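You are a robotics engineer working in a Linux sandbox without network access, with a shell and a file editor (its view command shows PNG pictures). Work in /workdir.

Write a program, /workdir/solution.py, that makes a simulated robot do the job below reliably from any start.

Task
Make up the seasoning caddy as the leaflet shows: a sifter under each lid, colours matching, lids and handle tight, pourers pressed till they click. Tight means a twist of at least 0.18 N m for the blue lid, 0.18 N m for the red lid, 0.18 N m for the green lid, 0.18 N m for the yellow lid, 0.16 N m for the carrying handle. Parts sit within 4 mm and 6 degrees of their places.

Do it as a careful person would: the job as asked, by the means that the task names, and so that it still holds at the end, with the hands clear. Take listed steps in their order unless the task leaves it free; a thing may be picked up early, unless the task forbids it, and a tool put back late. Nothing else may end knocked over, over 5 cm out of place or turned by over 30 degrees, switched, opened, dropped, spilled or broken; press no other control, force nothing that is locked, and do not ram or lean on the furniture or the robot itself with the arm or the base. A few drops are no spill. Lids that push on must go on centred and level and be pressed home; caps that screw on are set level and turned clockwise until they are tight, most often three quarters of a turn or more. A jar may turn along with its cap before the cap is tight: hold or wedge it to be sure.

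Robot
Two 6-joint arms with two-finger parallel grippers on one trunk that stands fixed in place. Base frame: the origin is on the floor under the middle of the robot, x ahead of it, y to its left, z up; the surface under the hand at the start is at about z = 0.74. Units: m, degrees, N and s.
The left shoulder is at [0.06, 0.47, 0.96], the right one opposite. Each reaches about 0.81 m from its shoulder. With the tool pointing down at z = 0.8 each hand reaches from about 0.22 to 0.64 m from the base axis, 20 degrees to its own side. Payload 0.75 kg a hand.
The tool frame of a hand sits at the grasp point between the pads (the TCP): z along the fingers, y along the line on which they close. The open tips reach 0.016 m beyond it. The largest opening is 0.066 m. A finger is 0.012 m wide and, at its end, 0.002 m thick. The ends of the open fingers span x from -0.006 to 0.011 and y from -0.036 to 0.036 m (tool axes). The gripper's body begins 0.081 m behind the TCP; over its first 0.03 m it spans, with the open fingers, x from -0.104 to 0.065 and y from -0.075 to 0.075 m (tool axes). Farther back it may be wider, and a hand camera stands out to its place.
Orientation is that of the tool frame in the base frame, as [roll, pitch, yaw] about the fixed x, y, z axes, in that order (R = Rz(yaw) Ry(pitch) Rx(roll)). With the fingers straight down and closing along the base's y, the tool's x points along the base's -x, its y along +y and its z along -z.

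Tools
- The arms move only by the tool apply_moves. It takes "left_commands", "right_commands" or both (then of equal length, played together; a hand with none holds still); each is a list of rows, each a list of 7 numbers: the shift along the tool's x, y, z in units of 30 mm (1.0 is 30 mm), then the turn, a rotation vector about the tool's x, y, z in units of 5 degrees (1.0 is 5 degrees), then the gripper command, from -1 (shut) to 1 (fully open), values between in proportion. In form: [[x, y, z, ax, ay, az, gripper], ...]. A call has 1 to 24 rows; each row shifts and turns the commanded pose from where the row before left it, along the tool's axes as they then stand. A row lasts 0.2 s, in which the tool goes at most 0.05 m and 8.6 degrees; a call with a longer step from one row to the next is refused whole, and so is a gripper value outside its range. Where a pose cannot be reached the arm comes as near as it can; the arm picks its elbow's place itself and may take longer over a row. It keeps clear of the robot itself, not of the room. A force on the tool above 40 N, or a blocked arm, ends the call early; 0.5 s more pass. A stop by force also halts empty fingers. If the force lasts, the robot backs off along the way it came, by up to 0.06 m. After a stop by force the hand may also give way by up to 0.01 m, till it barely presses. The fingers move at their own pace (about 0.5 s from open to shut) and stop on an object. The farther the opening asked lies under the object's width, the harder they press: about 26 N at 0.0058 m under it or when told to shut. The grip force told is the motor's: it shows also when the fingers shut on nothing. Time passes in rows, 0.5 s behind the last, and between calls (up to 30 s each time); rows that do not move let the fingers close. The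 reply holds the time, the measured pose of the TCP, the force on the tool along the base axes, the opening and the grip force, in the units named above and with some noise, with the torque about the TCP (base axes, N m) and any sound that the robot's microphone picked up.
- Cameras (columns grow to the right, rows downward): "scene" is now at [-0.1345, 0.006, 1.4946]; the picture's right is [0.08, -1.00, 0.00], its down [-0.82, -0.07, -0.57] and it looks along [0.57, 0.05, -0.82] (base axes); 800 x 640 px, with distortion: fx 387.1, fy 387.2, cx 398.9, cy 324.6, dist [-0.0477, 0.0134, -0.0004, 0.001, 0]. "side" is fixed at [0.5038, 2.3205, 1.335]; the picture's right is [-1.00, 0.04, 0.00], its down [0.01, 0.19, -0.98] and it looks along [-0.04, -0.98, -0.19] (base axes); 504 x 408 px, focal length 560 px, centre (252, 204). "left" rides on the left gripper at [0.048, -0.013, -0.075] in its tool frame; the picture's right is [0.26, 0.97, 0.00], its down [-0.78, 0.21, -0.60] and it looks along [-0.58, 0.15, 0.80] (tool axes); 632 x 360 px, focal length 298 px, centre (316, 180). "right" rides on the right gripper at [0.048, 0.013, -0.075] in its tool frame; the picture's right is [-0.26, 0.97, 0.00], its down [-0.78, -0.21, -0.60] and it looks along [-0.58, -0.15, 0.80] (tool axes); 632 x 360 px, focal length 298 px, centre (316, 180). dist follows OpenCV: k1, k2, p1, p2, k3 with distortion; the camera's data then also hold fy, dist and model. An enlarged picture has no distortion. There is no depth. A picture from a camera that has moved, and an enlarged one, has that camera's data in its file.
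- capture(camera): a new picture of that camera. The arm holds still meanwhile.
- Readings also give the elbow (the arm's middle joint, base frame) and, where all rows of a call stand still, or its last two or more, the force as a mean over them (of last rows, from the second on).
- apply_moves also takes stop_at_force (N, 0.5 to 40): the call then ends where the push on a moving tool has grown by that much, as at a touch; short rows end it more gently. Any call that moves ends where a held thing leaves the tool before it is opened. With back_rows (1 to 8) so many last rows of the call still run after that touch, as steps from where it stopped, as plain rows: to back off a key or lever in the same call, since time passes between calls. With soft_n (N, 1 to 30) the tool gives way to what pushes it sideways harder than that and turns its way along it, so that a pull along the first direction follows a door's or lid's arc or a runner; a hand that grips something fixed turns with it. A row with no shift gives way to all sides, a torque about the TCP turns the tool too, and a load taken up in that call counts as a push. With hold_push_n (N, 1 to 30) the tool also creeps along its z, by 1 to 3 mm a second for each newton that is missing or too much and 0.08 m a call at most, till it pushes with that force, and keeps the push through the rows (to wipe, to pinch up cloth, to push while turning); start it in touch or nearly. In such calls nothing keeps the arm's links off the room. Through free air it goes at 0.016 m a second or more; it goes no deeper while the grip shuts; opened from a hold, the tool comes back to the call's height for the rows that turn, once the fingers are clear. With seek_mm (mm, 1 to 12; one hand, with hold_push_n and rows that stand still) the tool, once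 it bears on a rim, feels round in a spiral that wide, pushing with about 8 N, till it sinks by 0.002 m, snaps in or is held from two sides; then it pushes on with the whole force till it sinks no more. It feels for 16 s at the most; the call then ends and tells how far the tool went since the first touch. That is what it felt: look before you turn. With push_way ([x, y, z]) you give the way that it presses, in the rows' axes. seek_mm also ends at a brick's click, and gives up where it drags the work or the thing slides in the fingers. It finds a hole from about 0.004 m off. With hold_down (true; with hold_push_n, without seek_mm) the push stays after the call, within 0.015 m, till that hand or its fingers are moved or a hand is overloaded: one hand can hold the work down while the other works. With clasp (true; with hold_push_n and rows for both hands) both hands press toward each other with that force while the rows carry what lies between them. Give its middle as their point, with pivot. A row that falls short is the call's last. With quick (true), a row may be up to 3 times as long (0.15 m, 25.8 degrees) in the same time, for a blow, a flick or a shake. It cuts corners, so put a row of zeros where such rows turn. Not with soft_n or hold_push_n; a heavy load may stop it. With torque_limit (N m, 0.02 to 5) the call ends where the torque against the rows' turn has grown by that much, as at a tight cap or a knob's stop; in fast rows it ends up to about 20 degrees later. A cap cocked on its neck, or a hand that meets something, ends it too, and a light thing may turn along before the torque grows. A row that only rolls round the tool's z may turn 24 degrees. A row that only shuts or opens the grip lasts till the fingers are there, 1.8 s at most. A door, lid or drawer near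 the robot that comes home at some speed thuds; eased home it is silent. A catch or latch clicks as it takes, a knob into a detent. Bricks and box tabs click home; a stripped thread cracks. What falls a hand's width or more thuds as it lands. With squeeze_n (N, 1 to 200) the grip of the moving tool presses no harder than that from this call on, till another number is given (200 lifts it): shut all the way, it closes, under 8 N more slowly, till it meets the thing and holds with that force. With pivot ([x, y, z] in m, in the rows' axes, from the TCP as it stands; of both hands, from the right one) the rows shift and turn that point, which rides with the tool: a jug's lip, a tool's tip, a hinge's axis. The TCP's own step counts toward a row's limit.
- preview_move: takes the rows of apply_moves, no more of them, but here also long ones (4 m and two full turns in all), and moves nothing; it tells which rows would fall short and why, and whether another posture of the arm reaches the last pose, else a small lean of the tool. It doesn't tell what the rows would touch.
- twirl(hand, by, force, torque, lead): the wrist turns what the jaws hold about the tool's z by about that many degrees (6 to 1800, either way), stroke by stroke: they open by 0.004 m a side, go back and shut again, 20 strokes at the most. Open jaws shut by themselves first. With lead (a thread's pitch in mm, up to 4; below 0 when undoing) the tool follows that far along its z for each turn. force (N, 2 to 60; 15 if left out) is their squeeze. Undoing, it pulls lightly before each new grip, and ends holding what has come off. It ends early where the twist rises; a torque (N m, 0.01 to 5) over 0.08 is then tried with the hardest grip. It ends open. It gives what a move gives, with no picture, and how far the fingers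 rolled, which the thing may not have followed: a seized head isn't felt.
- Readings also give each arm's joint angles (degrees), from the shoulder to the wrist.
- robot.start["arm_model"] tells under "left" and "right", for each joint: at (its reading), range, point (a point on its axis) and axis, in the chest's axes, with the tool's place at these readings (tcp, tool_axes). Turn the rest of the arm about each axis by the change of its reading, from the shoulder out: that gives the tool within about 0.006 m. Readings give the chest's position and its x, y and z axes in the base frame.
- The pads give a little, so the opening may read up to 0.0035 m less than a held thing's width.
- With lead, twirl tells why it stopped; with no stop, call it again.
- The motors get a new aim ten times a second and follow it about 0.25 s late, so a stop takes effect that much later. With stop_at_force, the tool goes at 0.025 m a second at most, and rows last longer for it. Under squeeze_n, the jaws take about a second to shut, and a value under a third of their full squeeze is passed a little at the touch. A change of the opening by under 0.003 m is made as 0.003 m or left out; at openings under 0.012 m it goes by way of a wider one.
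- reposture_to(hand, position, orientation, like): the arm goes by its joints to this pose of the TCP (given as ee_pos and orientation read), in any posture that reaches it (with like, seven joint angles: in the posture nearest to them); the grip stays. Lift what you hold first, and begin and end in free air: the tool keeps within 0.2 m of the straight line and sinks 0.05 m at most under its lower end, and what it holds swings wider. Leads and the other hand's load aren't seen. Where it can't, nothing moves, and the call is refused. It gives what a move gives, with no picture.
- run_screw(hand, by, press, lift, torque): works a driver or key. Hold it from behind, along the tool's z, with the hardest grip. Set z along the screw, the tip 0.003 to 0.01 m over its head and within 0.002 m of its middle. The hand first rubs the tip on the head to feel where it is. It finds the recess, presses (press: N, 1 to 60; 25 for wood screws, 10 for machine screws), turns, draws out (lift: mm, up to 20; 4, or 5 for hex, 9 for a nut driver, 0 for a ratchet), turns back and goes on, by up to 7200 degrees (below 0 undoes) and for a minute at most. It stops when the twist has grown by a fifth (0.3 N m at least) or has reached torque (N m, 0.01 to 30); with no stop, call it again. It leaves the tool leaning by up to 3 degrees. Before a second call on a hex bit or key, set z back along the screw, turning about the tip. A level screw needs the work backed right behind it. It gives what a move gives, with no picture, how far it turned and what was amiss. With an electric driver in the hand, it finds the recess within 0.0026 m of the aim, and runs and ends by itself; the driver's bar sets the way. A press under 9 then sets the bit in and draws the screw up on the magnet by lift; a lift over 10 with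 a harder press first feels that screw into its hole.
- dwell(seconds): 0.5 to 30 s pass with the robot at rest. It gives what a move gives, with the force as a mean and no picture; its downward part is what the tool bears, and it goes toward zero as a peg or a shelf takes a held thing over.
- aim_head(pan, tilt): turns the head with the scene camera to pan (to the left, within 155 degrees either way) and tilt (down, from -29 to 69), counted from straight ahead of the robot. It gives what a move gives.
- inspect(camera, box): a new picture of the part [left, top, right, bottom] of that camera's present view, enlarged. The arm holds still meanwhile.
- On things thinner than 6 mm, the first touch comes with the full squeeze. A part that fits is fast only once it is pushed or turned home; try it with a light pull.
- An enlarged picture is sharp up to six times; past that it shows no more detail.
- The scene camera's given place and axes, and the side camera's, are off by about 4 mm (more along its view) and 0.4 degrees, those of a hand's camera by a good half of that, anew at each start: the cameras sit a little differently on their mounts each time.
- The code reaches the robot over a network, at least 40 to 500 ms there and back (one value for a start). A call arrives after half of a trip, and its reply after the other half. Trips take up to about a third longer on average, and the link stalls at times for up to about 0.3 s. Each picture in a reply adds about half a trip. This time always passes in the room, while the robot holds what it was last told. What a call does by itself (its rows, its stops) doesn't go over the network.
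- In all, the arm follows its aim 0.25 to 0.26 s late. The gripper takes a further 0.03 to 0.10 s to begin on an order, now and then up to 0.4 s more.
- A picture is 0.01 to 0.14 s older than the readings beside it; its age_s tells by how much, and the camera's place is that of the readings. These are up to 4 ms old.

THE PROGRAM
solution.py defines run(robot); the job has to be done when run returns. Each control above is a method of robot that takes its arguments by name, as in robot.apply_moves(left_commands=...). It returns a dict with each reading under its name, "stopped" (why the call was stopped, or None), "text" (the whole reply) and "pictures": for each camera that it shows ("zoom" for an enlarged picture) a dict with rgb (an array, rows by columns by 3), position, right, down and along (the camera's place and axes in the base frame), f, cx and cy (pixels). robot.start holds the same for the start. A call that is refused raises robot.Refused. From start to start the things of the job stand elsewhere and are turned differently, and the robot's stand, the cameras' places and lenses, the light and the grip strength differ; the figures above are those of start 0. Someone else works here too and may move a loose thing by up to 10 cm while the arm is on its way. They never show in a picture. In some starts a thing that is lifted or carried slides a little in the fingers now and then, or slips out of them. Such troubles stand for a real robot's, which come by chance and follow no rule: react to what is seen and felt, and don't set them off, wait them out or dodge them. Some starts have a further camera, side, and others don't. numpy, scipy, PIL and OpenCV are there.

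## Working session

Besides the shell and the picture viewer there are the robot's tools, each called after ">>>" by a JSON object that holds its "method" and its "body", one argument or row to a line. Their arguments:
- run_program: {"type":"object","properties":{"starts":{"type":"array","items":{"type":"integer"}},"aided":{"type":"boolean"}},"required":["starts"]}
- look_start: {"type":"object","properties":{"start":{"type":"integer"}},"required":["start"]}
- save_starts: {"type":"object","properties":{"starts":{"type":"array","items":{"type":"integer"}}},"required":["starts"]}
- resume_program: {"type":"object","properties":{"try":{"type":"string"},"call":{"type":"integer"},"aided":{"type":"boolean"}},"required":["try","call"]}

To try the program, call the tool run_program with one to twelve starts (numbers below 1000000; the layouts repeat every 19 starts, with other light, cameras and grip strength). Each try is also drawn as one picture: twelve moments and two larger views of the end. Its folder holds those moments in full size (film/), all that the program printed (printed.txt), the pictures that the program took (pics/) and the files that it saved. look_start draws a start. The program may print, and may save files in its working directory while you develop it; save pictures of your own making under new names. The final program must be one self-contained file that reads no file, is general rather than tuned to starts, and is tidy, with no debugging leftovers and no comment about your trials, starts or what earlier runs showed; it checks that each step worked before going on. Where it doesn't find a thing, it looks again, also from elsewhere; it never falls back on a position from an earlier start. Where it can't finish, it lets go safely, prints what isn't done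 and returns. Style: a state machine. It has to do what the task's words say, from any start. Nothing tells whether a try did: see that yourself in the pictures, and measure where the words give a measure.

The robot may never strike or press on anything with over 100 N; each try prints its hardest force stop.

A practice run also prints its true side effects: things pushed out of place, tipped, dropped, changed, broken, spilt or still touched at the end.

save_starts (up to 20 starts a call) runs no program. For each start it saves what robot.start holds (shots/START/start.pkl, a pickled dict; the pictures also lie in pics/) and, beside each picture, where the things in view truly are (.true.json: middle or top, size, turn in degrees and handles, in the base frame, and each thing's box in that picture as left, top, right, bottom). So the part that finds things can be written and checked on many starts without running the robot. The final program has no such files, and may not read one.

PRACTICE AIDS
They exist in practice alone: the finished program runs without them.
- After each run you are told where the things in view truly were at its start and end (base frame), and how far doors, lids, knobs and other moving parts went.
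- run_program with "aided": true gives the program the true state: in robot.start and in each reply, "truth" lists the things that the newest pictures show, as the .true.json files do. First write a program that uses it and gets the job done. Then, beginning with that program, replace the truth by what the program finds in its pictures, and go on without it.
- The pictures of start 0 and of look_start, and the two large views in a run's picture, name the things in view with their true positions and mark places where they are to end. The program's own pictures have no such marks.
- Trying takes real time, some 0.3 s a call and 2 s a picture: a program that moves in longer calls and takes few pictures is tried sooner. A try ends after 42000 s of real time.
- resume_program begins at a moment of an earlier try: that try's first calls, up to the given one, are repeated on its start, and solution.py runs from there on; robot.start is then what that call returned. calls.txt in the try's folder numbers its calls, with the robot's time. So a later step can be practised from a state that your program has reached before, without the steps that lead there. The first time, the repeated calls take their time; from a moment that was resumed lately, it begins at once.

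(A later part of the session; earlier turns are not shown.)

```bash
cd /workdir && cat src/45_parts.py src/70_eye.py
```

```text
# ---------------------------------------------------------------- parts

def profile(*corners):
    """The outline of a turned piece from its foot up, given as (radius, height) in mm."""
    return 0.001 * np.array(corners, float).T


# The room that each kind of part takes up.
BULK = {
    "jar": profile((23, 0), (23, 52), (18.5, 56), (18.5, 70)),
    "cruet": profile((22, 0), (22, 72), (12, 90), (12, 104)),
    "holder": profile((15, 0), (15, 61)),
    "sifter": profile((18.7, 0), (18.7, 10)),
    "lid": profile((23.3, 0), (23.3, 22.6)),
    "pourer": profile((7, 0), (7, 8.9), (13, 9), (13, 20), (11, 22), (4, 22.1), (2.5, 40)),
    "handle": profile((7, 0), (7, 117.9), (9, 118), (17, 124), (17, 142), (13, 146)),
    "sleeve": profile((11.5, 0), (11.5, 23)),
    "stud": profile((11, 0), (11, 2), (4, 2.1), (4, 17)),
}
# The pieces of it that a camera makes out, with their colour (None: the part's own).
LOOKS = {
    "jar": [(None, profile((23.3, 19.8), (23.3, 45.9)))],
    "cruet": [(None, profile((22.3, 23.6), (22.3, 49.8)))],
    "holder": [("steel", profile((15, 0), (15, 57))), ("steel", profile((13, 60.5), (0, 60.5))),
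               ("black", profile((3, 60.6), (0, 60.6)))],
    "sifter": [(None, profile((18.5, 9.8), (0, 9.8))), ("steel", profile((0, 0), (18.7, 0), (18.7, 9.8), (0, 9.8)))],
    "lid": [(None, profile((0, 0), (23.3, 0), (23.3, 22.6), (0, 22.6))), ("steel", profile((22.8, 22.6), (0, 22.6)))],
    "pourer": [(None, profile((0, 0), (5.5, 0), (7, 1.5), (7, 9), (13, 9), (13, 20))),
               ("steel", profile((4, 22), (2.5, 40), (0, 40))), ("steel", profile((13, 20), (11, 22), (0, 22))),
               ("steel", profile((0, 0), (5.5, 0), (7, 1.5), (7, 9)))],
    "handle": [(None, profile((9, 118), (17, 124), (17, 142), (13, 146), (0, 146))),
               ("steel", profile((0, 0), (7, 0), (7, 118))), ("steel", profile((13, 146), (0, 146)))],
}
# Further pieces by which a fallen part's foot is told from its top.
ENDS = {
    "jar": [("steel", profile((0, 0), (23, 0), (23, 52), (18.5, 56), (18.5, 65), (16, 70), (0, 70)))],
    "cruet": [("steel", profile((0, 0), (22, 0), (22, 72), (10, 88), (10, 104), (0, 104)))],
    "sifter": [("steel", profile((0, 0), (16.2, 0))), (None, profile((0, 0), (18.5, 0))),
               ("steel", profile((1.3, 9.8), (0, 9.8)))],
    "lid": [("steel", profile((0, 0), (19.3, 0))), ("steel", profile((0, 0), (22.8, 0)))],
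}
# The kinds that may rest on their sides.
LYING = ("pourer", "handle")
# The contrast from which a part counts as seen, and from which it does in the hand.
PLAIN, FAINT = 0.42, 0.36
# The match from which a part counts as found; grey ones have more look-alikes.
SURE = {"jar": 0.55, "cruet": 0.56, "lid": 0.55, "handle": 0.55, "holder": 0.62, "pourer": 0.66, "sifter": 0.7}
# The evidence from which a part counts as found fallen.
AMPLE = 8


class Part(Outlined):
    """A turned part: where the middle of its foot is, and its axis from there to its top."""
    # Whether it has to be stood up again, and whether it may lie any way.
    fallen = tumbled = False

    def __init__(self, kind, colour, p=(0, 0, 0), axis=UP):
        self.kind, self.colour = kind, colour
        self.p, self.axis = np.array(p, float), unit(axis)
        self.radius, self.height = BULK[kind].max(1)

    def __str__(self):
        return self.kind if self.colour in ("steel", "white", "wood") else f"{self.colour} {self.kind}"

    @property
    def middle(self):
        return self.at(self.height / 2)

    @property
    def mark(self):
        """The middle of the piece by which it is best made out."""
        return self.at(LOOKS[self.kind][0][1][1].mean())

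    @property
    def upright(self):
        return self.axis[2] > 0.7

    def oddness(self):
        """How unlikely it is to rest with this axis, up to 1."""
        return 0.0 if self.upright else abs(self.axis[2])

    def shows_in(self, view):
        """Whether a view shows it just here surely enough for it to count as found."""
        return self.match(view) > SURE[self.kind]

    def at(self, height):
        return self.p + height * self.axis

    def posed(self, p, axis=UP, height=0.0):
        """The same part with this axis, and with the point at this height on it at p."""
        return type(self)(self.kind, self.colour, p - height * unit(axis), axis)

    def shifted(self, shift):
        return self.posed(self.p + shift, self.axis)

    def turned(self, R, height):
        """The same part turned about the point at this height on its axis."""
        return self.posed(self.at(height), R @ self.axis, height)

    def pointing(self, axis):
        """The same part turned about its mark to have this axis."""
        return self.posed(self.mark, axis, norm(self.mark - self.p))

    def laid(self, point, axis):
        """The same part with this axis, at rest on a floor with its mark over a point of it."""
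        part = self.pointing(axis)
        return part.shifted(point - at_height(part.mark, part.rings()[..., 2].min()))

    def into(self, p, R):
        """The same part in the frame at p with the axes R."""
        return self.posed((self.p - p) @ R, self.axis @ R)

    def out_of(self, p, R):
        """The same part, which is given in the frame at p with the axes R, in the base frame."""
        return self.posed(p + R @ self.p, R @ self.axis)

    def holds(self, points, shape, margin=0.0):
        """Whether points lie within a profile of the part, grown by a margin."""
        d = points - self.p
        z = d @ self.axis
        r = np.sqrt(np.maximum(np.sum(d * d, -1) - z * z, 0))
        radii, heights = shape
        return (r < np.interp(z, heights, radii) + margin) & (z > heights[0] - margin) & (z < heights[-1] + margin)

    def rings(self, step=1.0, count=16):
        """Rings of points on its surface, at each corner of its bulk and at most a step apart."""
        radii, heights = BULK[self.kind]
        z = np.union1d(heights, np.arange(0, self.height, step))
        ring = heading(np.arange(count) * 2 * np.pi / count) @ between(UP, self.axis).T
        return self.p + z[:, None, None] * self.axis + np.interp(z, heights, radii)[:, None, None] * ring

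    def hide_in(self, view):
        for pair in itertools.pairwise(self.rings()):
            view.hide(np.vstack(pair), 3)

    def edges(self, eye):
        sight = eye - self.p
        height = sight @ self.axis
        u = unit(sight - height * self.axis)
        v, away = np.cross(self.axis, u), max(sight @ u, 1e-6)
        groups = []
        for colour, shape in LOOKS[self.kind] + (ENDS.get(self.kind, []) if self.fallen else []):
            rows = []
            r, z = shape
            dr, dz = unit(np.diff(shape).T).T
            for k in np.nonzero(r)[0]:
                angles = np.linspace(0, 2 * np.pi, int(12 + 1700 * r[k]), endpoint=False)
                out = np.outer(np.cos(angles), u) + np.outer(np.sin(angles), v)
                # A rim shows as an outline where just one of the faces that meet there faces the eye.
                below, above = ((dz[j] * (away * np.cos(angles) - r[k]) - dr[j] * (height - z[k])) / norm(sight)
                                if 0 <= j < len(dr) else -np.ones_like(angles) for j in (k - 1, k))
                least = 0.01 if 0 < k < len(dr) else 0.15
                for j, way, own, other in ((k - 1, -1, below, above), (k, 1, above, below)):
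                    rows += [(self.at(z[k]) + r[k] * o, way * (dr[j] * o + dz[j] * self.axis), np.cross(self.axis, o))
                             for o in out[(own > least) & (other < 0)]]
            for k in np.nonzero(dz > 0.1)[0]:
                slope = dr[k] / dz[k]
                c = (r[k] + slope * (height - z[k])) / away
                for o in [c * u + side * np.sqrt(1 - c * c) * v for side in (1, -1)] if abs(c) < 1 else []:
                    rows += [(self.at(z[k] + h) + (r[k] + slope * h) * o, -o, dr[k] * o + dz[k] * self.axis)
                             for h in np.arange(0.001, z[k + 1] - z[k], 0.0025 * norm(sight) / away)]
            if not rows:
                continue
            points, inward, along = np.array(rows).transpose(1, 0, 2)
            shown = np.ones(len(points), bool)
            if self.kind in LYING or self.fallen and len(r) > 5:
                to_eye = unit(eye - points)
                outward = unit(np.cross(to_eye, along))
                outward *= -np.sign(np.sum(outward * inward, 1))[:, None]
                run = np.arange(-0.04, 0.04, 0.001)
                rays = (points + 0.0008 * outward)[:, None] + to_eye[:, None] * run[:, None]
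                whole = BULK[self.kind] if self.kind in LYING else shape
                shown = ~np.any(self.holds(rays, shape) | self.holds(rays, whole) & (run > 0), 1)
            if shown.any():
                groups.append((points[shown], inward[shown], along[shown], colour or self.colour))
        return groups


class Fallen(Part):
    """A part that has been dropped or knocked over."""
    fallen = tumbled = True

    def oddness(self):
        if self.kind == "sifter":
            return norm(self.axis[:2])
        return max(-self.axis[2], 0.0) if self.height > 2 * self.radius else 0.0

    def shows_in(self, view):
        return super().shows_in(view) and self.evidence(view) > AMPLE


class Laid(Part):
    """A fallen part that a hand has laid down, and that most likely still lies so."""
    fallen = True

    def oddness(self):
        return -1.5


def width_at(part, height):
    return 2 * np.interp(height, *BULK[part.kind][::-1])


def fit_part(view, part, shift, lean, reaches=(0.003, 0.002, 0.001, 0.001)):
    """Fits a part's pose to its edges in a view.

    The columns of shift and lean span how far its middle is expected to be off and turned.
    """
    first, x = part, np.zeros(6)

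    def moved(x):
        return first.posed(first.middle + shift @ x[:3], rot(lean @ x[3:]) @ first.axis, first.height / 2)

    for reach in reaches:
        pixels = max(2.0, reach * view.scale(first.middle))
        points, found, normal, _ = part.trace(view, pixels)

        def residual(x):
            now = moved(x)
            turn = between(part.axis, now.axis)
            return misfit(view, now.p + (points - part.p) @ turn.T, found, normal) * min(1.0, 3 / pixels), x
        x = gauss_newton(residual, x, 2, 0.6)
        part = moved(x)
    return part


def resting_poses(part, point, yaws):
    """Ways in which a part may rest with its thickest place over a point of the floor."""
    if part.fallen:
        tilts = np.array([0, 22, 45, 68, 112, 135, 158, 180]) * DEG
        tilted = [np.cos(tilt) * UP + np.sin(tilt) * heading(yaw) for tilt in tilts
                  for yaw in np.linspace(0, 2 * np.pi, 1 + int(16 * np.sin(tilt)), endpoint=False)]
        return [part.laid(point, axis) for axis in [*heading(yaws), *tilted]]
    if part.kind == "pourer":
        return [part.posed(point + part.radius * UP, heading(yaw), 0.015) for yaw in yaws] + [part.posed(point)]
    if part.kind == "handle":
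        return [part.posed(point + part.radius * UP, heading(yaw) + 0.04 * UP, 0.133) for yaw in yaws]
    return [part.posed(point)]


def fit_resting(view, part):
    """Fits the pose of a part that is known to rest on a floor."""
    if part.tumbled:
        return fit_part(view, part, 0.005 * np.eye(3), 8 * DEG * np.eye(3), (0.004, 0.003, 0.002, 0.001, 0.001))
    if not part.upright:
        lean = np.stack([5 * DEG * UP, 3 * DEG * np.cross(part.axis, UP), 0 * UP], 1)
        return fit_part(view, part, np.diag([0.004, 0.004, 0.001]), lean)
    return fit_part(view, part, np.diag([0.004, 0.004, 0.0003]), np.zeros((3, 3)))


def refine_resting(view, part, reach, turns):
    """A resting part fitted to a view, within reach of this pose and, if it lies, turned by one of these angles."""
    starts, fits = [part], []
    if part.kind == "pourer" and not part.upright:
        # A pourer may rest tipped onto its spout or its plug, or be propped up by a tray's rim.
        starts = [part.posed(part.at(0.015), heading(bearing(part.axis)) + np.tan(tip * DEG) * UP, 0.015)
                  for tip in (0, -13, 13, -28, 31)]
    for start in starts:
        poses = [start] if start.upright else [start.turned(rot_z(turn), norm(start.mark - start.p)) for turn in turns]
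        fits.append(fit_resting(view, search(view, poses, reach, 0.0015)))
    if part.tumbled:
        fits.append(fit_resting(view, fits[0].pointing(-fits[0].axis)))
    return likeliest(view, fits)


def likeliest(view, poses):
    """Of some resting poses of a part, the one for which a view bears out most edges; an odd one needs more."""
    return max(filter(None, poses), key=lambda pose: pose.evidence(view) - 15 * pose.oddness(), default=None)


def find_resting(view, part, floor):
    """The pose that a view bears out best for a part that rests on one of these floor points; or None."""
    centre = floor.mean(0)
    shifts = floor - centre
    yaws = np.arange(0, 360, 6 if part.kind == "handle" else 20) * DEG
    poses = resting_poses(part, centre, yaws)
    scores = np.zeros((len(poses), len(shifts)))
    colour = blur(likeness(view.rgb, part.colour) * (1 - view.hidden), 0.002 * view.scale(centre))
    for k, pose in enumerate(poses):
        groups = pose.edges(view.p)
        for points, inward, *_ in groups[:1]:
            likely = sample(colour, view.project((points + 0.003 * inward)[::6] + shifts[:, None])).mean(1) > 0.2
            scores[k, likely] = pose.contrast(view, shifts[likely], 0.0025, 3)
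        if part.fallen:
            # A pose that shows few edges matches more easily by chance.
            scores[k] = (scores[k] - UNSEEN) * np.sqrt(sum(len(group[0]) for group in groups))
    fits, (count, least) = [], (20, 0) if part.fallen else (8, 0.6 * scores.max())
    while len(fits) < count and scores.max() > least:
        k, j = np.unravel_index(scores.argmax(), scores.shape)
        fits.append(refine_resting(view, poses[k].shifted(shifts[j]), 0.003, yaws[1] * np.array([-0.5, 0, 0.5])))
        similar = [pose.axis @ poses[k].axis > np.cos(25 * DEG) for pose in poses]
        scores[np.ix_(similar, norm(shifts - shifts[j]) < 0.008)] = 0
    return likeliest(view, fits)


# ---------------------------------------------------------------- the scene camera

WORK_AREA = np.array([0.47, 0.07])
SIDES = {"left": 1, "right": -1}
USUAL_SIDE = {"jar": "left", "cruet": "left", "pourer": "left", "holder": "left",
              "sifter": "right", "lid": "right", "handle": "right"}


def turned(kind, x, y, degrees):
    return [kind(x, y, angle * DEG) for angle in degrees]


def follow_caddy(world, view, covering=()):
    """Brings the caddy's pose up to date from a view, if that shows enough of it. False if it is not made out."""
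    last, clear = world.caddy, view.without([*world.parts(), *covering])
    if last.in_sight(clear) < 50:
        return True
    world.caddy, share_here = fit_board(clear, last)
    if share_here > 0.65:
        return True
    world.caddy = search_caddy(view.without(covering), last.p, 0.13, last.yaw + np.arange(-60, 61, 2) * DEG)
    clear = view.without([*world.parts(), *covering])
    moved, share = fit_board(clear, world.caddy, (0.008, 0.006, 0.004, 0.002, 0.001))
    world.caddy = moved if share > 0.65 else last
    return share > 0.65 or share_here > 0.45


def follow_stack(world, view, site):
    """Brings the place of the parts at a site up to date, as far as a view shows one of them."""
    for k in range(len(world.stack(site))):
        part, *above = world.stack(site)[k:]
        clear = view.without([*above, *world.before(part, view.p)])
        found = fit_part(clear, part, np.diag([0.001, 0.001, 0.0005]), np.zeros((3, 3)))
        if found.match(clear) > 0.45:
            world.align(site, found.p)


def refind(world, view, part, reach, doubt=0.0):
    """A resting part as a view shows it, within reach of where it was; or None.

    Where it matches less well than doubt, it is asked whether it has fallen over or leans on something.
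    """
    view, floor = view.without(world.before(part, view.p)), world.floor_round(part.mark, 0.018)
    found = refine_resting(view, part, reach, np.arange(-3, 4) * (2 if part.kind == "handle" else 10) * DEG)
    if part.kind == "pourer" or part.fallen:
        # From one side their ways of resting look much alike, so each view judges that anew.
        anew = Fallen(part.kind, part.colour) if part.fallen else part
        found = likeliest(view, [found, find_resting(view, anew, floor)])
    elif found.match(view) < doubt:
        standing = Fallen(part.kind, part.colour, found.p, found.axis)
        fallen = find_resting(view, standing, floor) or standing
        needed = max(standing.evidence(view) + 3, AMPLE)
        if fallen.axis @ found.axis < np.cos(8 * DEG) and fallen.evidence(view) > needed:
            found = fallen
    return found if (found.shows_in(view) if found.tumbled else found.plainness(view) > PLAIN) else None


def find_missing(world, view, parts, around, reach):
    """Looks for these missing parts on the floor round a point, and notes those that the view shows."""
    view = view.without([*world.parts(), *world.doubtful, world.sleeve()])
    view.hide(world.leaflet.edges(view.p)[0][0], 3)
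    floor = world.floor_round(around, reach)
    floor = floor[world.edge.local(floor)[:, 0] > -0.01]
    if not any(part.fallen for part in parts):
        view.hide(world.caddy.place(box(*zip(-Caddy.HALF, Caddy.HALF), (TABLE - TOP, 0), 1)), 2)
        floor = floor[world.caddy.outside(floor) > 0.005]
    for part in parts:
        for other in world.loose + world.doubtful:
            floor = floor[~other.holds(floor + 0.008 * UP, BULK[other.kind], 0.008)]
        fits = [find_resting(view, part, floor)]
        if part.kind == "handle":
            fits.append(fit_part(view, part.posed(world.sleeve().p), 0.003 * np.eye(3), np.diag([2, 2, 0]) * DEG,
                                 (0.005, 0.003, 0.002, 0.001)))
        found = likeliest(view, fits)
        # A rim or an edge easily passes for a fallen part that rests oddly.
        dubious = found and found.fallen and found.evidence(view) < AMPLE + 10 * found.oddness()
        if found and found.shows_in(view) and not dubious:
            found.hide_in(view)
            world.loose.append(found)


class Eye:
    """The scene camera, set right by its first view of the caddy."""

    def __init__(self, robot):
        self.robot = robot
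        self.wide = self.pose = self.gain = None

    def tile(self, xs, ys, zs=(TABLE, TABLE)):
        """An enlarged view of a box."""
        pixels = self.wide.project(box(xs, ys, zs, 1))
        frame = [*np.maximum(pixels.min(0), 0), *np.minimum(pixels.max(0), self.wide.size)]
        picture = self.robot.inspect(camera="scene", box=[float(v) for v in frame])["pictures"]["zoom"]
        return View(picture, self.pose, self.gain)

    def middle(self, y):
        return self.tile((0.2, 0.76), (y - 0.22, y + 0.22))

    def beside(self, y):
        return self.tile((0.25, 0.7), (y - 0.21, y + 0.21), (TABLE, TABLE + 0.06))

    def find_caddy(self):
        for pan in (8, -10, 26):
            self.robot.aim_head(pan=pan, tilt=50)
            picture = self.robot.capture(camera="scene")["pictures"]["scene"]
            self.pose, self.wide = None, View(picture, gain=ROOM_GREY / np.median(picture["rgb"].reshape(-1, 3), 0))
            caddy = search_caddy(self.wide, WORK_AREA, 0.25, np.arange(0, 360, 3) * DEG)
            self.gain = BAMBOO / caddy.colour(self.wide)
            view = self.middle(caddy.p[1])
            caddy = fit_board(view, caddy, (0.008, 0.006, 0.004, 0.002))[0]
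            view, _, share = register(view, caddy)
            if share > 0.7:
                self.pose = view.p, view.R
                self.wide = View(picture, self.pose, self.gain)
                return caddy
        raise Trouble("the caddy is nowhere to be seen")

    def first_survey(self):
        """Finds the caddy, the trays, the leaflet and the table's edge."""
        world = World(self.find_caddy())
        for side, sign in SIDES.items():
            y = world.caddy.p[1] + 0.31 * sign
            view = self.beside(y)
            tray = search(view, turned(Tray, 0.48, y, range(-8, 9, 2)), 0.09, 0.005, 2)
            world.trays[side] = fit_board(view, tray)[0]
        x, y = np.mean([tray.p[:2] for tray in world.trays.values()], 0)
        leaflet = search(self.wide, turned(Leaflet, x + 0.2, y, range(-12, 13, 2)), (0.12, 0.15), 0.007)
        world.leaflet = fit_board(self.wide, leaflet, (0.008, 0.005))[0]
        world.edge = search(self.wide, turned(TableEdge, x - 0.22, y, np.arange(-3, 3.1, 0.5)), (0.06, 0), 0.003)
        return world

    def areas(self, world, sides):
        """Views of the table on these sides of the caddy and in the middle, each with the point that it is aimed at."""
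        y = np.mean([tray.p[1] for tray in world.trays.values()])
        areas = {side: (self.beside(world.trays[side].p[1]), world.trays[side].p) for side in sides}
        areas["middle"] = self.middle(y), np.array([WORK_AREA[0], y])
        if not follow_caddy(world, areas["middle"][0]):
            raise Trouble("the caddy is not made out")
        for view, _ in areas.values():
            view.hide(world.edge.place(box((-0.2, 0), (-1, 1), (0, 0), 0.1)), 2)
        return areas

    def survey(self, world, sides):
        """Brings the caddy and the loose parts on these sides of it up to date."""
        areas = self.areas(world, sides)
        for part in sorted(world.loose, key=lambda part: part.p[0]):
            view, centre = min(areas.values(), key=lambda area: abs(area[1][1] - part.p[1]))
            if abs(centre[1] - part.p[1]) < 0.21:
                world.loose.remove(part)
                hidden = part.in_sight(view.without(world.before(part, view.p))) < 0.5 * part.in_sight(view)
                found = part if hidden else refind(world, view, part, 0.006)
                if found:
                    # Fitted again and again from one side, a lying part would creep along the line of sight.
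                    unmoved = norm(found.mark - part.mark) < 0.003 and angle_between(found.axis, part.axis) < 4 * DEG
                    world.loose.append(part if unmoved and not part.upright else found)
        for usual in (True, False):
            for side, (view, centre) in areas.items():
                parts = [part for part in world.missing if (USUAL_SIDE[part.kind] == side) == usual]
                parts.sort(key=lambda part: list(USUAL_SIDE).index(part.kind))
                find_missing(world, view, parts, centre, 0.25)
```

```bash
cd /workdir && cat src/20_arm.py src/30_view.py; cat t114.py; cat t110.py
```

```text
# ---------------------------------------------------------------- arms

UPPER_ARM = np.array([0.05955, 0.0, 0.3])
FOREARM = 0.3
TOOL = 0.1996
OPEN = 0.066
# The readings hold only while the elbow stays well bent.
JOINT_LOW = np.array([-170, -100, 35, -150, -100, -171]) * DEG
JOINT_HIGH = np.array([170, 69, 165, 150, 121, 171]) * DEG
LEAST_BEND = 10 * DEG
WRIST_DOWN = np.array([0, 0, 0, 0, 1.0, 0])
STIFFNESS = np.array([70.0, 146.0, 140.0, 25.0, 35.0, 18.0])
FRICTION_PLAY = np.array([0.22, 0.70, 0.42, 0.12, 0.18, 0.35]) * DEG
STILL = np.array([0.04, 0.05, 0.08, 0.1, 0.1, 0.2]) * DEG
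# Calibration: five joint offsets, shift and turn of the base, shift and turn of the camera.
CALIBRATION_SPREAD = np.concatenate([np.array([1, 1, 5, 4, 4]) * DEG, [0.01] * 3, np.array([0.5, 0.5, 2]) * DEG,
                                     [0.003] * 3, [0.3 * DEG] * 3])


def chain(q):
    """TCP, tool axes, joint points and joint axes, from the shoulder, for the joint angles q."""
    waist = rot_z(q[0])
    upper = waist @ rot_y(q[1])
    fore = upper @ rot_y(q[2])
    elbow = upper @ UPPER_ARM
    wrist = elbow + FOREARM * fore[:, 2]
    rolled = fore @ rot_z(q[3])
    R = rolled @ rot_y(q[4]) @ rot_z(q[5])
    points = np.array([0 * elbow, 0 * elbow, elbow, wrist, wrist, wrist])
    axes = np.array([UP, waist[:, 1], waist[:, 1], fore[:, 2], rolled[:, 1], R[:, 2]])
    return wrist + TOOL * R[:, 2], R, points, axes


def inverse(p, R, near):
    """Joint angles for a pose from the shoulder, with the wrist bent and rolled as in near; None if out of reach."""
    wrist = p - TOOL * R[:, 2]
    upper, bend = norm(UPPER_ARM), np.arctan2(UPPER_ARM[0], UPPER_ARM[2])
    c = (wrist @ wrist - upper ** 2 - FOREARM ** 2) / (2 * upper * FOREARM)
    if abs(c) > 1:
        return None
    e = np.arccos(c)
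    waist = bearing(wrist)
    shoulder = (np.arctan2(norm(wrist[:2]), wrist[2]) - bend
                - np.arctan2(FOREARM * np.sin(e), upper + FOREARM * np.cos(e)))
    M = (rot_z(waist) @ rot_y(shoulder + e + bend)).T @ R
    way = 1.0 if near[4] > 0 else -1.0
    return np.array([waist, shoulder, e + bend, np.arctan2(way * M[1, 2], way * M[0, 2]),
                     way * np.arccos(np.clip(M[2, 2], -1, 1)),
                     near[5] + wrap(np.arctan2(way * M[2, 1], -way * M[2, 0]) - near[5])])


def wrench_torques(q, force, torque):
    """The joint torques with which the tool exerts this force and torque at the TCP."""
    p, _, points, axes = chain(q)
    return np.cross(axes, p - points) @ np.asarray(force, float) + axes @ np.asarray(torque, float)


def sag(q):
    """How far each motor's aim must lead its joint to bear the arm's weight."""
    _, R, points, axes = chain(q)
    upper, fore, tool = (axes @ np.cross(v, 9.81 * UP) for v in (points[2], points[3] - points[2], R[:, 2]))
    shoulder = 0.2 * upper[1] + 0.225 * fore[1] - 0.2
    return np.array([0, shoulder, 0.2 * fore[2], 0.07 * tool[3], 0.025 * tool[4], 0]) * DEG


class Arm:
    """One arm: its calibrated kinematics, and moves that make up for its soft, rubbing joints."""

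    def __init__(self, robot, name):
        self.robot, self.name = robot, name
        self.side = 1.0 if name == "right" else -1.0
        model = robot.start["arm_model"][name]
        self.shoulder = np.array(robot.start["chest position"]) + model["point"][1]
        self.calibration = np.zeros(len(CALIBRATION_SPREAD))
        self.lens = np.array([0.0477, 0.0126 * self.side, -0.0752])
        along = unit([-0.5769, -0.1528 * self.side, 0.8024])
        right = unit(np.cross(along, -UP))
        self.lens_axes = np.stack([right, np.cross(along, right), along], 1) * [-1, -1, 1]
        self.opening = OPEN
        self.heard_click = False
        self.play = np.stack([0 * FRICTION_PLAY, FRICTION_PLAY], 1)
        self.play_spread = np.tile(np.eye(2) * (0.12 * DEG) ** 2, (6, 1, 1))
        self.read(robot.start)
        self.aim = self.q + sag(self.q)

    # -- kinematics

    def read(self, reply):
        def get(key):
            return np.array(reply[f"{self.name}_{key}"], float)

        angles = get("joint angles")[[0, 1, 3, 4, 5, 6]] * DEG * [self.side, 1, 1, self.side, 1, self.side]
        # The TCP's reading is finer than the rounded joint readings, so it sharpens them.
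        p, _, points, axes = chain(angles)
        J = np.cross(axes, p - points).T
        self.q = angles + J.T @ np.linalg.solve(J @ J.T + 0.01 * np.eye(3), get("ee_pos") - self.shoulder - p)
        self.width, self.force, self.torque = float(get("grip_width")), get("force"), get("ft_torque")
        self.heard_click |= "snap" in reply["text"]

    def pose(self, q=None, calibration=None):
        """Where the TCP truly is at the joint readings q, and its axes."""
        c = self.calibration if calibration is None else calibration
        p, R = chain((self.q if q is None else q) + np.r_[0, c[:5]])[:2]
        base = rot(c[8:11])
        return self.shoulder + c[5:8] + base @ p, base @ R

    def mount(self, calibration=None):
        """The camera's place and axes in the tool frame."""
        c = self.calibration if calibration is None else calibration
        return self.lens + c[11:14], self.lens_axes @ rot(c[14:17])

    def camera(self, q=None, calibration=None):
        p, R = self.pose(q, calibration)
        lens, axes = self.mount(calibration)
        return p + R @ lens, R @ axes

    def solve(self, p, R, near=WRIST_DOWN, margin=0.0):
        """The joint readings that put the TCP truly at this pose, the wrist as in near; or None."""
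        c = self.calibration
        base = rot(c[8:11])
        q = inverse(base.T @ (p - self.shoulder - c[5:8]), base.T @ R, near + np.r_[0, c[:5]])
        if q is None:
            return None
        q -= np.r_[0, c[:5]]
        within = np.all(q > JOINT_LOW + margin) and np.all(q < JOINT_HIGH - margin)
        return q if within and abs(q[4]) > LEAST_BEND + margin else None

    def path(self, poses, start=None):
        """Joint readings along a list of poses, or None if one is out of reach."""
        qs = [self.q if start is None else start]
        for p, R in poses:
            qs.append(self.solve(p, R, qs[-1]))
            if qs[-1] is None:
                return None
        return qs[1:]

    # -- moves

    def lead(self, q, force=(0, 0, 0), torque=(0, 0, 0)):
        """How far the aims lead the joints, friction apart, when the tool exerts this force and torque."""
        return sag(q) + wrench_torques(q, force, torque) / STIFFNESS

    def send(self, aims, openings=None, **options):
        """Runs the motors' aims through these joint angles, a row each."""
        rows, ends = [], []
        last = self.aim
        for k, aim in enumerate(aims):
            (p0, R0), (p1, R1) = chain(last)[:2], chain(aim)[:2]
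            turn = max(norm(rot_vector(R0.T @ R1)), np.abs(aim - last).max() / 2)
            parts = int(max(1, np.ceil(norm(p1 - p0) / 0.045), np.ceil(turn / (8 * DEG))))
            if openings is not None:
                self.opening = openings[k]
            for q in np.linspace(last, aim, parts + 1)[1:]:
                p1, R1 = chain(q)[:2]
                rows.append([*(R0.T @ (p1 - p0) / 0.03), *(rot_vector(R0.T @ R1) / (5 * DEG)),
                             np.clip(2 * self.opening / OPEN - 1, -1, 1)])
                ends.append(q)
                p0, R0 = p1, R1
            last = aim
        for k in range(0, len(rows), 24):
            commands = {f"{self.name}_commands": np.array(rows[k:k + 24]).tolist()}
            reply = self.robot.apply_moves(**commands, **options)
            self.read(reply)
            self.aim = ends[k:k + 24][-1]
            if reply["stopped"]:
                self.find_aim()
                return reply["stopped"]
            if "leant on" in reply["text"]:
                return "it leant on something"
        return None

    def find_aim(self):
        """Works out the motors' aims from the force reading, after a call was cut short."""
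        _, _, points, axes = chain(self.q)
        torques = np.r_[np.cross(axes[:3], points[3] - points[:3]) @ self.force, axes[3:] @ self.torque]
        self.aim = self.q + sag(self.q) - torques / STIFFNESS

    def follow(self, qs, force=(0, 0, 0), torque=(0, 0, 0), free=True, **options):
        """Moves through the joint readings qs, a row each. Returns why it was stopped, or None."""
        aims, first, last = [], self.q, self.q
            ahead = qs[min(k + 1, len(qs) - 1)] - last
            moving = np.abs(ahead) > STILL
            way = np.sign(ahead) * moving if k == 0 else np.where(moving, np.sign(ahead), way)
            aims.append(q + self.lead(q, force, torque) + self.play[:, 0] + way * self.play[:, 1])
            last = np.where(moving, q, last)
        stopped = self.send(aims, **options)
        if free and not stopped:
            self.learn_play(way * (way * (self.q - first) > 0.12 * DEG))
        return stopped

    def learn_play(self, way):
        """Learns from the joints that have just slid how far their aims must lead: a bias, and friction."""
        self.play_spread[:, 0, 0] += (0.05 * DEG) ** 2
        for j in np.nonzero(way)[0]:
            h, spread = np.array([1.0, way[j]]), self.play_spread[j]
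            surprise = (self.aim - self.q - self.lead(self.q))[j] - h @ self.play[j]
            gain = spread @ h / (h @ spread @ h + (0.15 * DEG) ** 2)
            self.play[j] += gain * np.clip(surprise, -0.5 * DEG, 0.5 * DEG)
            self.play_spread[j] = spread - np.outer(gain, h @ spread)

    def line(self, p, R=None, step=0.03):
        """Joint readings along a straight, eased move to this pose, or None."""
        p0, R0 = self.pose()
        vector = np.zeros(3) if R is None else rot_vector(R @ R0.T)
        count = int(max(1, np.ceil(1.3 * norm(p - p0) / step), np.ceil(1.3 * norm(vector) / (6 * DEG))))
        return self.path([(p0 + s * (p - p0), rot(s * vector) @ R0) for s in eased(count)])

    def sparing_waist(self, q, point):
        """Joint readings that put a point of the tool where q does, but spare the waist a step too fine for it."""
        step = q[0] - self.q[0]
        if abs(step) > 0.4 * DEG:
            return q
        _, _, points, axes = chain(q)
        J = np.vstack([np.cross(axes, point - self.shoulder - points).T, 0.05 * axes.T])
        return q + step * np.r_[-1, np.linalg.lstsq(J[:, 1:], J[:, 0], rcond=None)[0]]

    def swing(self, q):
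        """Goes to the joint readings q by the joints, through free air."""
        return self.follow(joint_steps(self.q, q))

    def restart(self, q):
        """Goes to q by an absolute order, after which the motors' aims are known exactly."""
        aim = q + self.lead(q)
        p, R = chain(aim)[:2]
        like = np.insert(aim * [self.side, 1, 1, self.side, 1, self.side], 2, 0) / DEG
        self.read(self.robot.reposture_to(
            hand=self.name, position=(p + self.shoulder).tolist(), like=like.tolist(),
            orientation=Rotation.from_matrix(R).as_euler("xyz", degrees=True).tolist()))
        self.aim = aim

    def grip(self, opening, **options):
        return self.send([self.aim], [opening], **options)


def eased(count):
    """Shares of a move after each of its rows, slower at both ends."""
    s = np.linspace(0, 1, count + 1)[1:]
    return s - 0.6 * np.sin(2 * np.pi * s) / (2 * np.pi) if count > 2 else s


def joint_steps(a, b):
    """Joint readings along an eased move from a to b, a row each."""
    rows = max(norm(chain(b)[0] - chain(a)[0]) / 0.027, np.abs(b - a).max() / (5 * DEG))
    return [a + s * (b - a) for s in eased(int(np.ceil(rows)))]
# ---------------------------------------------------------------- pictures

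class View:
    """A picture with its camera's place p and axes R (right, down, along)."""

    def __init__(self, picture, pose=None, gain=(1, 1, 1)):
        self.raw = np.asarray(picture["rgb"])
        self.rgb = self.raw.astype(np.float32) * np.float32(gain)
        self.size = np.array(self.raw.shape[1::-1])
        self.focal = np.array([picture["f"], picture.get("fy", picture["f"])], float)
        self.centre = np.array([picture["cx"], picture["cy"]], float) - 0.5
        self.dist = picture.get("dist")
        u, _, vt = np.linalg.svd(np.array([picture["right"], picture["down"], picture["along"]], float).T)
        self.p, self.R = pose or (np.array(picture["position"], float), u @ vt)
        self.hidden = np.zeros(self.raw.shape[:2], np.float32)

    def moved(self, x, about):
        """The same picture, its camera turned by x[:3] about a point and shifted by x[3:]."""
        view, turn = copy.copy(self), rot(x[:3])
        view.p, view.R = about + turn @ (self.p - about) + x[3:], turn @ self.R
        return view

    def project(self, points):
        d = (np.asarray(points, float) - self.p) @ self.R
        n = d[..., :2] / np.maximum(d[..., 2:], 1e-3)
        if self.dist is not None:
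            k1, k2, p1, p2, k3 = self.dist
            x, y = n[..., 0], n[..., 1]
            r2 = np.minimum(x * x + y * y, 4.0)
            g = 1 + r2 * (k1 + r2 * (k2 + r2 * k3))
            n = np.stack([x * g + 2 * p1 * x * y + p2 * (r2 + 2 * x * x),
                          y * g + 2 * p2 * x * y + p1 * (r2 + 2 * y * y)], -1)
        return n * self.focal + self.centre

    def scale(self, point):
        """Pixels to the metre at this point."""
        return self.focal[0] / max((point - self.p) @ self.R[:, 2], 0.02)

    def shows(self, pixels):
        inside = np.all((pixels > 2) & (pixels < self.size - 3), -1)
        return inside & (sample(self.hidden, pixels) < 0.01)

    def without(self, parts):
        """The same view with these parts, and what lies behind them, marked as unseen."""
        view = copy.copy(self)
        view.hidden = self.hidden.copy()
        for part in parts:
            part.hide_in(view)
        return view

    def hide(self, points, grow):
        """Marks what lies behind the convex hull of these points, grown by some pixels, as unseen."""
        points = points[(points - self.p) @ self.R[:, 2] > 0.01]
        if len(points) < 3:
            return
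        pixels = np.clip(self.project(points), -5000, 5000).astype(np.int32)
        hull = cv2.convexHull(pixels)
        cv2.fillConvexPoly(self.hidden, hull, 1.0)
        cv2.polylines(self.hidden, [hull], True, 1.0, 2 * grow + 1)


def sample(image, pixels):
    """The image's values at these pixels, interpolated."""
    pixels = np.asarray(pixels, np.float32)
    shape = pixels.shape[:-1]
    count = int(np.prod(shape))
    flat = np.zeros((-(-max(count, 1) // 1024) * 1024, 2), np.float32)
    flat[:count] = pixels.reshape(-1, 2)
    out = cv2.remap(image, flat.reshape(-1, 1024, 2), None, cv2.INTER_LINEAR, borderMode=cv2.BORDER_REPLICATE)
    return out.reshape(len(flat), -1)[:count].reshape(shape + image.shape[2:])


def blur(image, sigma):
    return cv2.GaussianBlur(image, (0, 0), sigma)


def chroma(rgb):
    """Colour apart from brightness: red against green, and yellow against blue."""
    r, g, b = np.moveaxis(np.asarray(rgb, np.float32), -1, 0)
    total = r + g + b + 30
    return np.stack([(r - g) / total, (0.5 * (r + g) - b) / total], -1)


def level_grid(low, high, z, cell):
    """Points of a level rectangle, x down its rows and y along them."""
    x, y = np.meshgrid(np.arange(low[0], high[0], cell), np.arange(low[1], high[1], cell), indexing="ij")
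    return np.stack([x, y, np.full_like(x, z)], -1)


def edge_normals(view, points, inward, along):
    """Unit steps in the picture across edges that run along `along`, to the side of inward."""
    start = view.project(points)
    normal = unit(view.project(points + 1e-4 * along) - start)[:, ::-1] * [1, -1]
    return normal * np.where(np.sum((view.project(points + 1e-4 * inward) - start) * normal, 1) < 0, -1, 1)[:, None]


def trace(view, points, inward, along, reach, colour):
    """Looks for an edge across each point, within reach pixels.

    The edges run along `along`, and inward points to the side that has this colour.
    Returns the pixels found, the edges' normals, which points found an edge and which were in sight.
    """
    start, normal = view.project(points), edge_normals(view, points, inward, along)
    tangent = normal[:, ::-1] * [1, -1]
    steps = np.arange(-np.ceil(reach) - 3, np.ceil(reach) + 3.01, 0.5)
    grid = start[:, None] + normal[:, None] * steps[:, None]
    colours = sum(sample(view.rgb, grid + k * tangent[:, None]) for k in (-1.5, -0.5, 0.5, 1.5)) / 4
    colours = cv2.GaussianBlur(colours, (7, 1), 1.2, sigmaY=0.01)
    slope = norm(colours[:, 6:-4] - colours[:, 4:-6])
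    steps = steps[5:-5]
    score = slope * np.exp(-0.5 * (steps / reach) ** 2) * outline_rating(colour, colours[:, 10:], colours[:, :-10])
    score[:, [0, -1]] = 0
    score[:, 1:-1] *= (slope[:, 1:-1] >= slope[:, 2:]) & (slope[:, 1:-1] >= slope[:, :-2])
    rows, best = np.arange(len(points)), np.clip(score.argmax(1), 1, len(steps) - 2)
    a, b, c = (slope[rows, best + k] for k in (-1, 0, 1))
    shift = np.clip(0.25 * (a - c) / np.minimum(a - 2 * b + c, -1e-6), -0.25, 0.25)
    found = start + normal * (steps[best] + shift)[:, None]
    seen = view.shows(start) & view.shows(found + 2 * normal) & view.shows(found - 2 * normal)
    return found, normal, seen & (score[rows, best] > 2.5), seen


def misfit(view, points, found, normal):
    """How many pixels each point lies off the edge that was found for it."""
    return np.sum((view.project(points) - found) * normal, 1)


# ---------------------------------------------------------------- colours and outlines

# Each paint with the faintest tint and the leeway in hue, in degrees, that are taken for it.
Paint = namedtuple("Paint", "rgb faintest leeway")
PAINT = {"blue": Paint((55, 95, 170), 0.06, 26), "red": Paint((180, 55, 50), 0.08, 15),
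         "green": Paint((70, 135, 75), 0.04, 40), "yellow": Paint((210, 175, 55), 0.09, 13),
         "orange": Paint((200, 110, 45), 0.11, 13), "wood": Paint((160, 125, 75), 0.06, 13)}
BAMBOO = np.array([165.0, 143.0, 111.0])
ROOM_GREY = np.array([112.0, 115.0, 118.0])
# The contrast that is put down for an edge out of sight.
UNSEEN = 0.25


def likeness(rgb, colour):
    """How much these pixels look like a colour, from 0 to 1."""
    tint, light = chroma(rgb), np.mean(rgb, -1)
    if colour != "bamboo" and colour not in PAINT:
        grey = np.clip((0.1 - norm(tint)) / 0.04, 0, 1)
        return np.float32(grey * np.clip((95 - light) / 30, 0, 1) if colour == "black" else grey)
    own = chroma(BAMBOO if colour == "bamboo" else PAINT[colour].rgb)
    along, across = tint @ unit(own), tint @ unit(own[::-1] * [1, -1])
    if colour == "bamboo":
        # In the shade the wood's tint grows stronger.
        off = along - norm(own)
        return np.float32(np.exp(-0.5 * np.hypot(off / np.where(off > 0, 0.06, 0.04), across / 0.035) ** 3))
    strength = np.clip(along / PAINT[colour].faintest - 1, 0, 1)
    return np.float32(strength * np.exp(-0.5 * (np.arctan2(across, along) / (PAINT[colour].leeway * DEG)) ** 4))


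def outline_rating(colour, inner, outer):
    """How well the colours on both sides of an edge suit the outline of a piece of this colour."""
    own = likeness(inner, colour)
    if colour in PAINT:
        return own * (1.15 - likeness(outer, colour))
    if colour == "white":
        return own * (np.min(inner, -1) > np.min(outer, -1))
    if colour == "black":
        return own * (np.mean(inner, -1) < np.mean(outer, -1))
    if colour == "steel":
        return 0.6 + 0.4 * own
    if colour == "cream":
        yellower = np.clip((chroma(inner) - chroma(outer))[..., 1] / 0.02, 0, 1)
        return own * (yellower + (np.mean(inner, -1) > np.mean(outer, -1))) / 2
    return own


class Outlined:
    """A thing that is made out by its edges.

    Its edges(eye) lists what an eye sees of them, as (points, way into the piece, way along the edge, colour).
    """

    def trace(self, view, reach):
        """Its edge points that a view shows, with the pixels and normals found, and how many were in sight."""
        results, seen = [(np.zeros((0, 3)), np.zeros((0, 2)), np.zeros((0, 2)))], 0
        for points, inward, along, colour in self.edges(view.p):
            found, normal, good, in_sight = trace(view, points, inward, along, reach, colour)
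            results.append((points[good], found[good], normal[good]))
            seen += in_sight.sum()
        return (*(np.concatenate(column) for column in zip(*results)), seen)

    def in_sight(self, view):
        """How many of its edge points lie where a view could show them."""
        return sum(view.shows(view.project(group[0])).sum() for group in self.edges(view.p))

    def plainness(self, view):
        """How plainly a view shows its outline just where it is (0 to 1)."""
        return self.contrast(view, np.zeros((1, 3)), min(0.0015, 2.5 / view.scale(self.p)))[0]

    def clarity(self, view):
        """Like plainness, but for just those of its edges that are in sight."""
        count = sum(len(group[0]) for group in self.edges(view.p))
        return UNSEEN + (self.plainness(view) - UNSEEN) * count / (self.in_sight(view) + 8)

    def match(self, view):
        """How surely a view shows it just here (0 to 1): by its plainness, and by the share of edges found in place."""
        slack = max(1.2, 0.0007 * view.scale(self.p))
        points, found, normal, seen = self.trace(view, slack + 1)
        return (self.plainness(view) + np.sum(np.abs(misfit(view, points, found, normal)) < slack) / (seen + 8)) / 2

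    def evidence(self, view):
        """How many more of its edges a view bears out than would match by chance."""
        return (self.match(view) - 0.55) * self.in_sight(view)

    def contrast(self, view, shifts, width, stride=1):
        """How plainly a view shows its outline, this wide, with the thing moved by each of these shifts (0 to 1)."""
        total, count = np.zeros(len(shifts)), 0
        for *group, colour in self.edges(view.p):
            points, inward, along = (column[::stride] for column in group)
            pixels = view.project(points + shifts[:, None])
            across = max(1.5, width * view.scale(points[0])) * edge_normals(view, points, inward, along)
            inner, outer = (sample(view.rgb, pixels + way * across) for way in (1, -1))
            plain = np.minimum(norm(inner - outer) / 35, 1) * np.minimum(outline_rating(colour, inner, outer), 1)
            total += np.where(view.shows(pixels), plain, UNSEEN).sum(1)
            count += len(points)
        return total / max(count, 1)


def search(view, poses, reach, step, stride=1):
    """The best match in a view among these poses of a thing, each shifted on the level within reach."""
    reach = np.broadcast_to(reach, 2)
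    shifts = level_grid(-reach, reach + 1e-6, 0, step).reshape(-1, 3)
    scores = np.array([pose.contrast(view, shifts, 0.8 * step, stride) for pose in poses])
    k, j = np.unravel_index(scores.argmax(), scores.shape)
    return poses[k].shifted(shifts[j])
from t110 import *
w,hands=world_of(2)
def sd(points,part):
    d=points-part.p; r=norm(d[:,:2])-part.radius; z=d[:,2]-part.height
    return np.hypot(np.maximum(r,0),np.maximum(z,0))+np.minimum(np.maximum(r,z),0),r,z
for cad in ((.398,.068,-13),(.402,.072,-13),(.394,.064,-13),(.404,.062,-13),(.39,.072,-13),(.44,.086,-8),(.43,.08,-5)):
    w.caddy=Caddy(cad[0],cad[1],cad[2]*DEG); w.fitted={}; w.loose=[p for p in w.loose if p.kind in('cruet','pourer','holder','handle')]
    for p,s in ASSEMBLY[:12]: w.fit(w.seat(p,s,SEATS[p.kind].rest if (p.kind,s)==('lid','yellow') else SEATS[p.kind].home),s)
    rel=Relief(w,[k for k in w.fitted if k[1]=='yellow']); run=plan_stroke(hands,rel,w.on_caddy('lid','yellow')); g=w.on_caddy('lid','green')
    print(cad,run[0].hand.name,run[0].grasp.angle/DEG,len(run),'open',[round(s.opening*1e3) for s in run],'cost',[round(s.cost) for s in run])
    for name,pts in (('fingers',fingers(run[0].opening)),('body',BODY)):
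        row=[]
        for s in run:
            D,r,z=sd(s.p-.0064*UP+pts@s.R.T,g); k=D.argmin(); row.append('%.0f'%(D[k]*1e3))
        print('   ',name,*row)
from dv import *
class Replay:
    def __init__(s,run,ns): s.run,s.ns=run,list(ns)
    def aim_head(s,**k): pass
    def capture(s,camera): return dict(pictures={camera:load(s.run,s.ns.pop(0))})
    def inspect(s,camera,box): return dict(pictures=dict(zoom=load(s.run,s.ns.pop(0))))
def nums(run): return sorted((int(os.path.basename(f).split('_')[0]),f.split('_')[-1][:-4]) for f in glob.glob(f'runs/{run}/pics/*.png'))
def plans(w,hands,part,site):
    tgt=w.seat(part,site,SEATS[part.kind].rest)
    t=plan_transfer(hands,Relief(w,[part]),part,tgt,GRIPS[part.kind])
    if t: return 'T%d/%.0f'%(round(t[1].grasp.angle/DEG),t[1].cost)
    for nudge in (0,.006,.012):
        r=Relief(w,[part]); r.pare(part.middle,nudge); t=plan_relay(w,hands,r,part,tgt)
        if t: return 'R%d/%.0f'%(round(t[1].grasp.angle/DEG),t[1].cost)+'n'*(nudge>0)
    return 'NONE'
if __name__=='__main__':
    run='068_start96'; ns=[n for n,k in nums(run) if n and k in('scene','zoom')]
    eye=Eye(Replay(run,ns)); w=eye.first_survey(); eye.survey(w,SIDES); hands=world_of(1)[1]
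    bp=lambda:[p for p in w.loose if str(p)=='black pourer'][0]
    say=lambda tag:print(tag,bp().at(.015),bp().axis,'outside %.1f'%(w.trays['left'].outside(bp().at(.015))*1e3),plans(w,hands,bp(),'black'))
    w.caddy=Caddy(.391,.077,-9*DEG); w.loose=[p for p in w.loose if p.kind in('pourer','holder','handle')]
    for p,s in ASSEMBLY[:14]: w.fit(w.seat(p,s,SEATS[p.kind].home),s)
    say('first')
    for pair in ((885,886),(910,911),(966,967)):
        eye.robot.ns=list(pair); eye.survey(w,['left']); say(pair)
    pickle.dump(w,open('tmp/w96.pkl','wb'))
    print(RIM,Tray.LEVEL,TRAY_FLOOR)
    P=bp(); tray=w.trays['left']; out=unit(np.array([tray.outside(P.at(.015)+e*1e-3)-tray.outside(P.at(.015)) for e in np.eye(3)]))
    for tip in (-28,-13,0,13):
        for yaw in (0,20,-20,45,180):
            row=[]
            for d in range(-24,-11,2):
                c=P.at(.015)+out*(d*1e-3-tray.outside(P.at(.015))); ax=heading(bearing(np.cross(out,UP))+yaw*DEG)+np.tan(tip*DEG)*UP
                row.append(plans(w,hands,P.laid(at_height(c,TRAY_FLOOR),ax),'black') if not w.loose.remove(bp()) else ''); w.loose.append(P)
            print(tip,yaw,*['%-9s'%r for r in row],flush=True)
```

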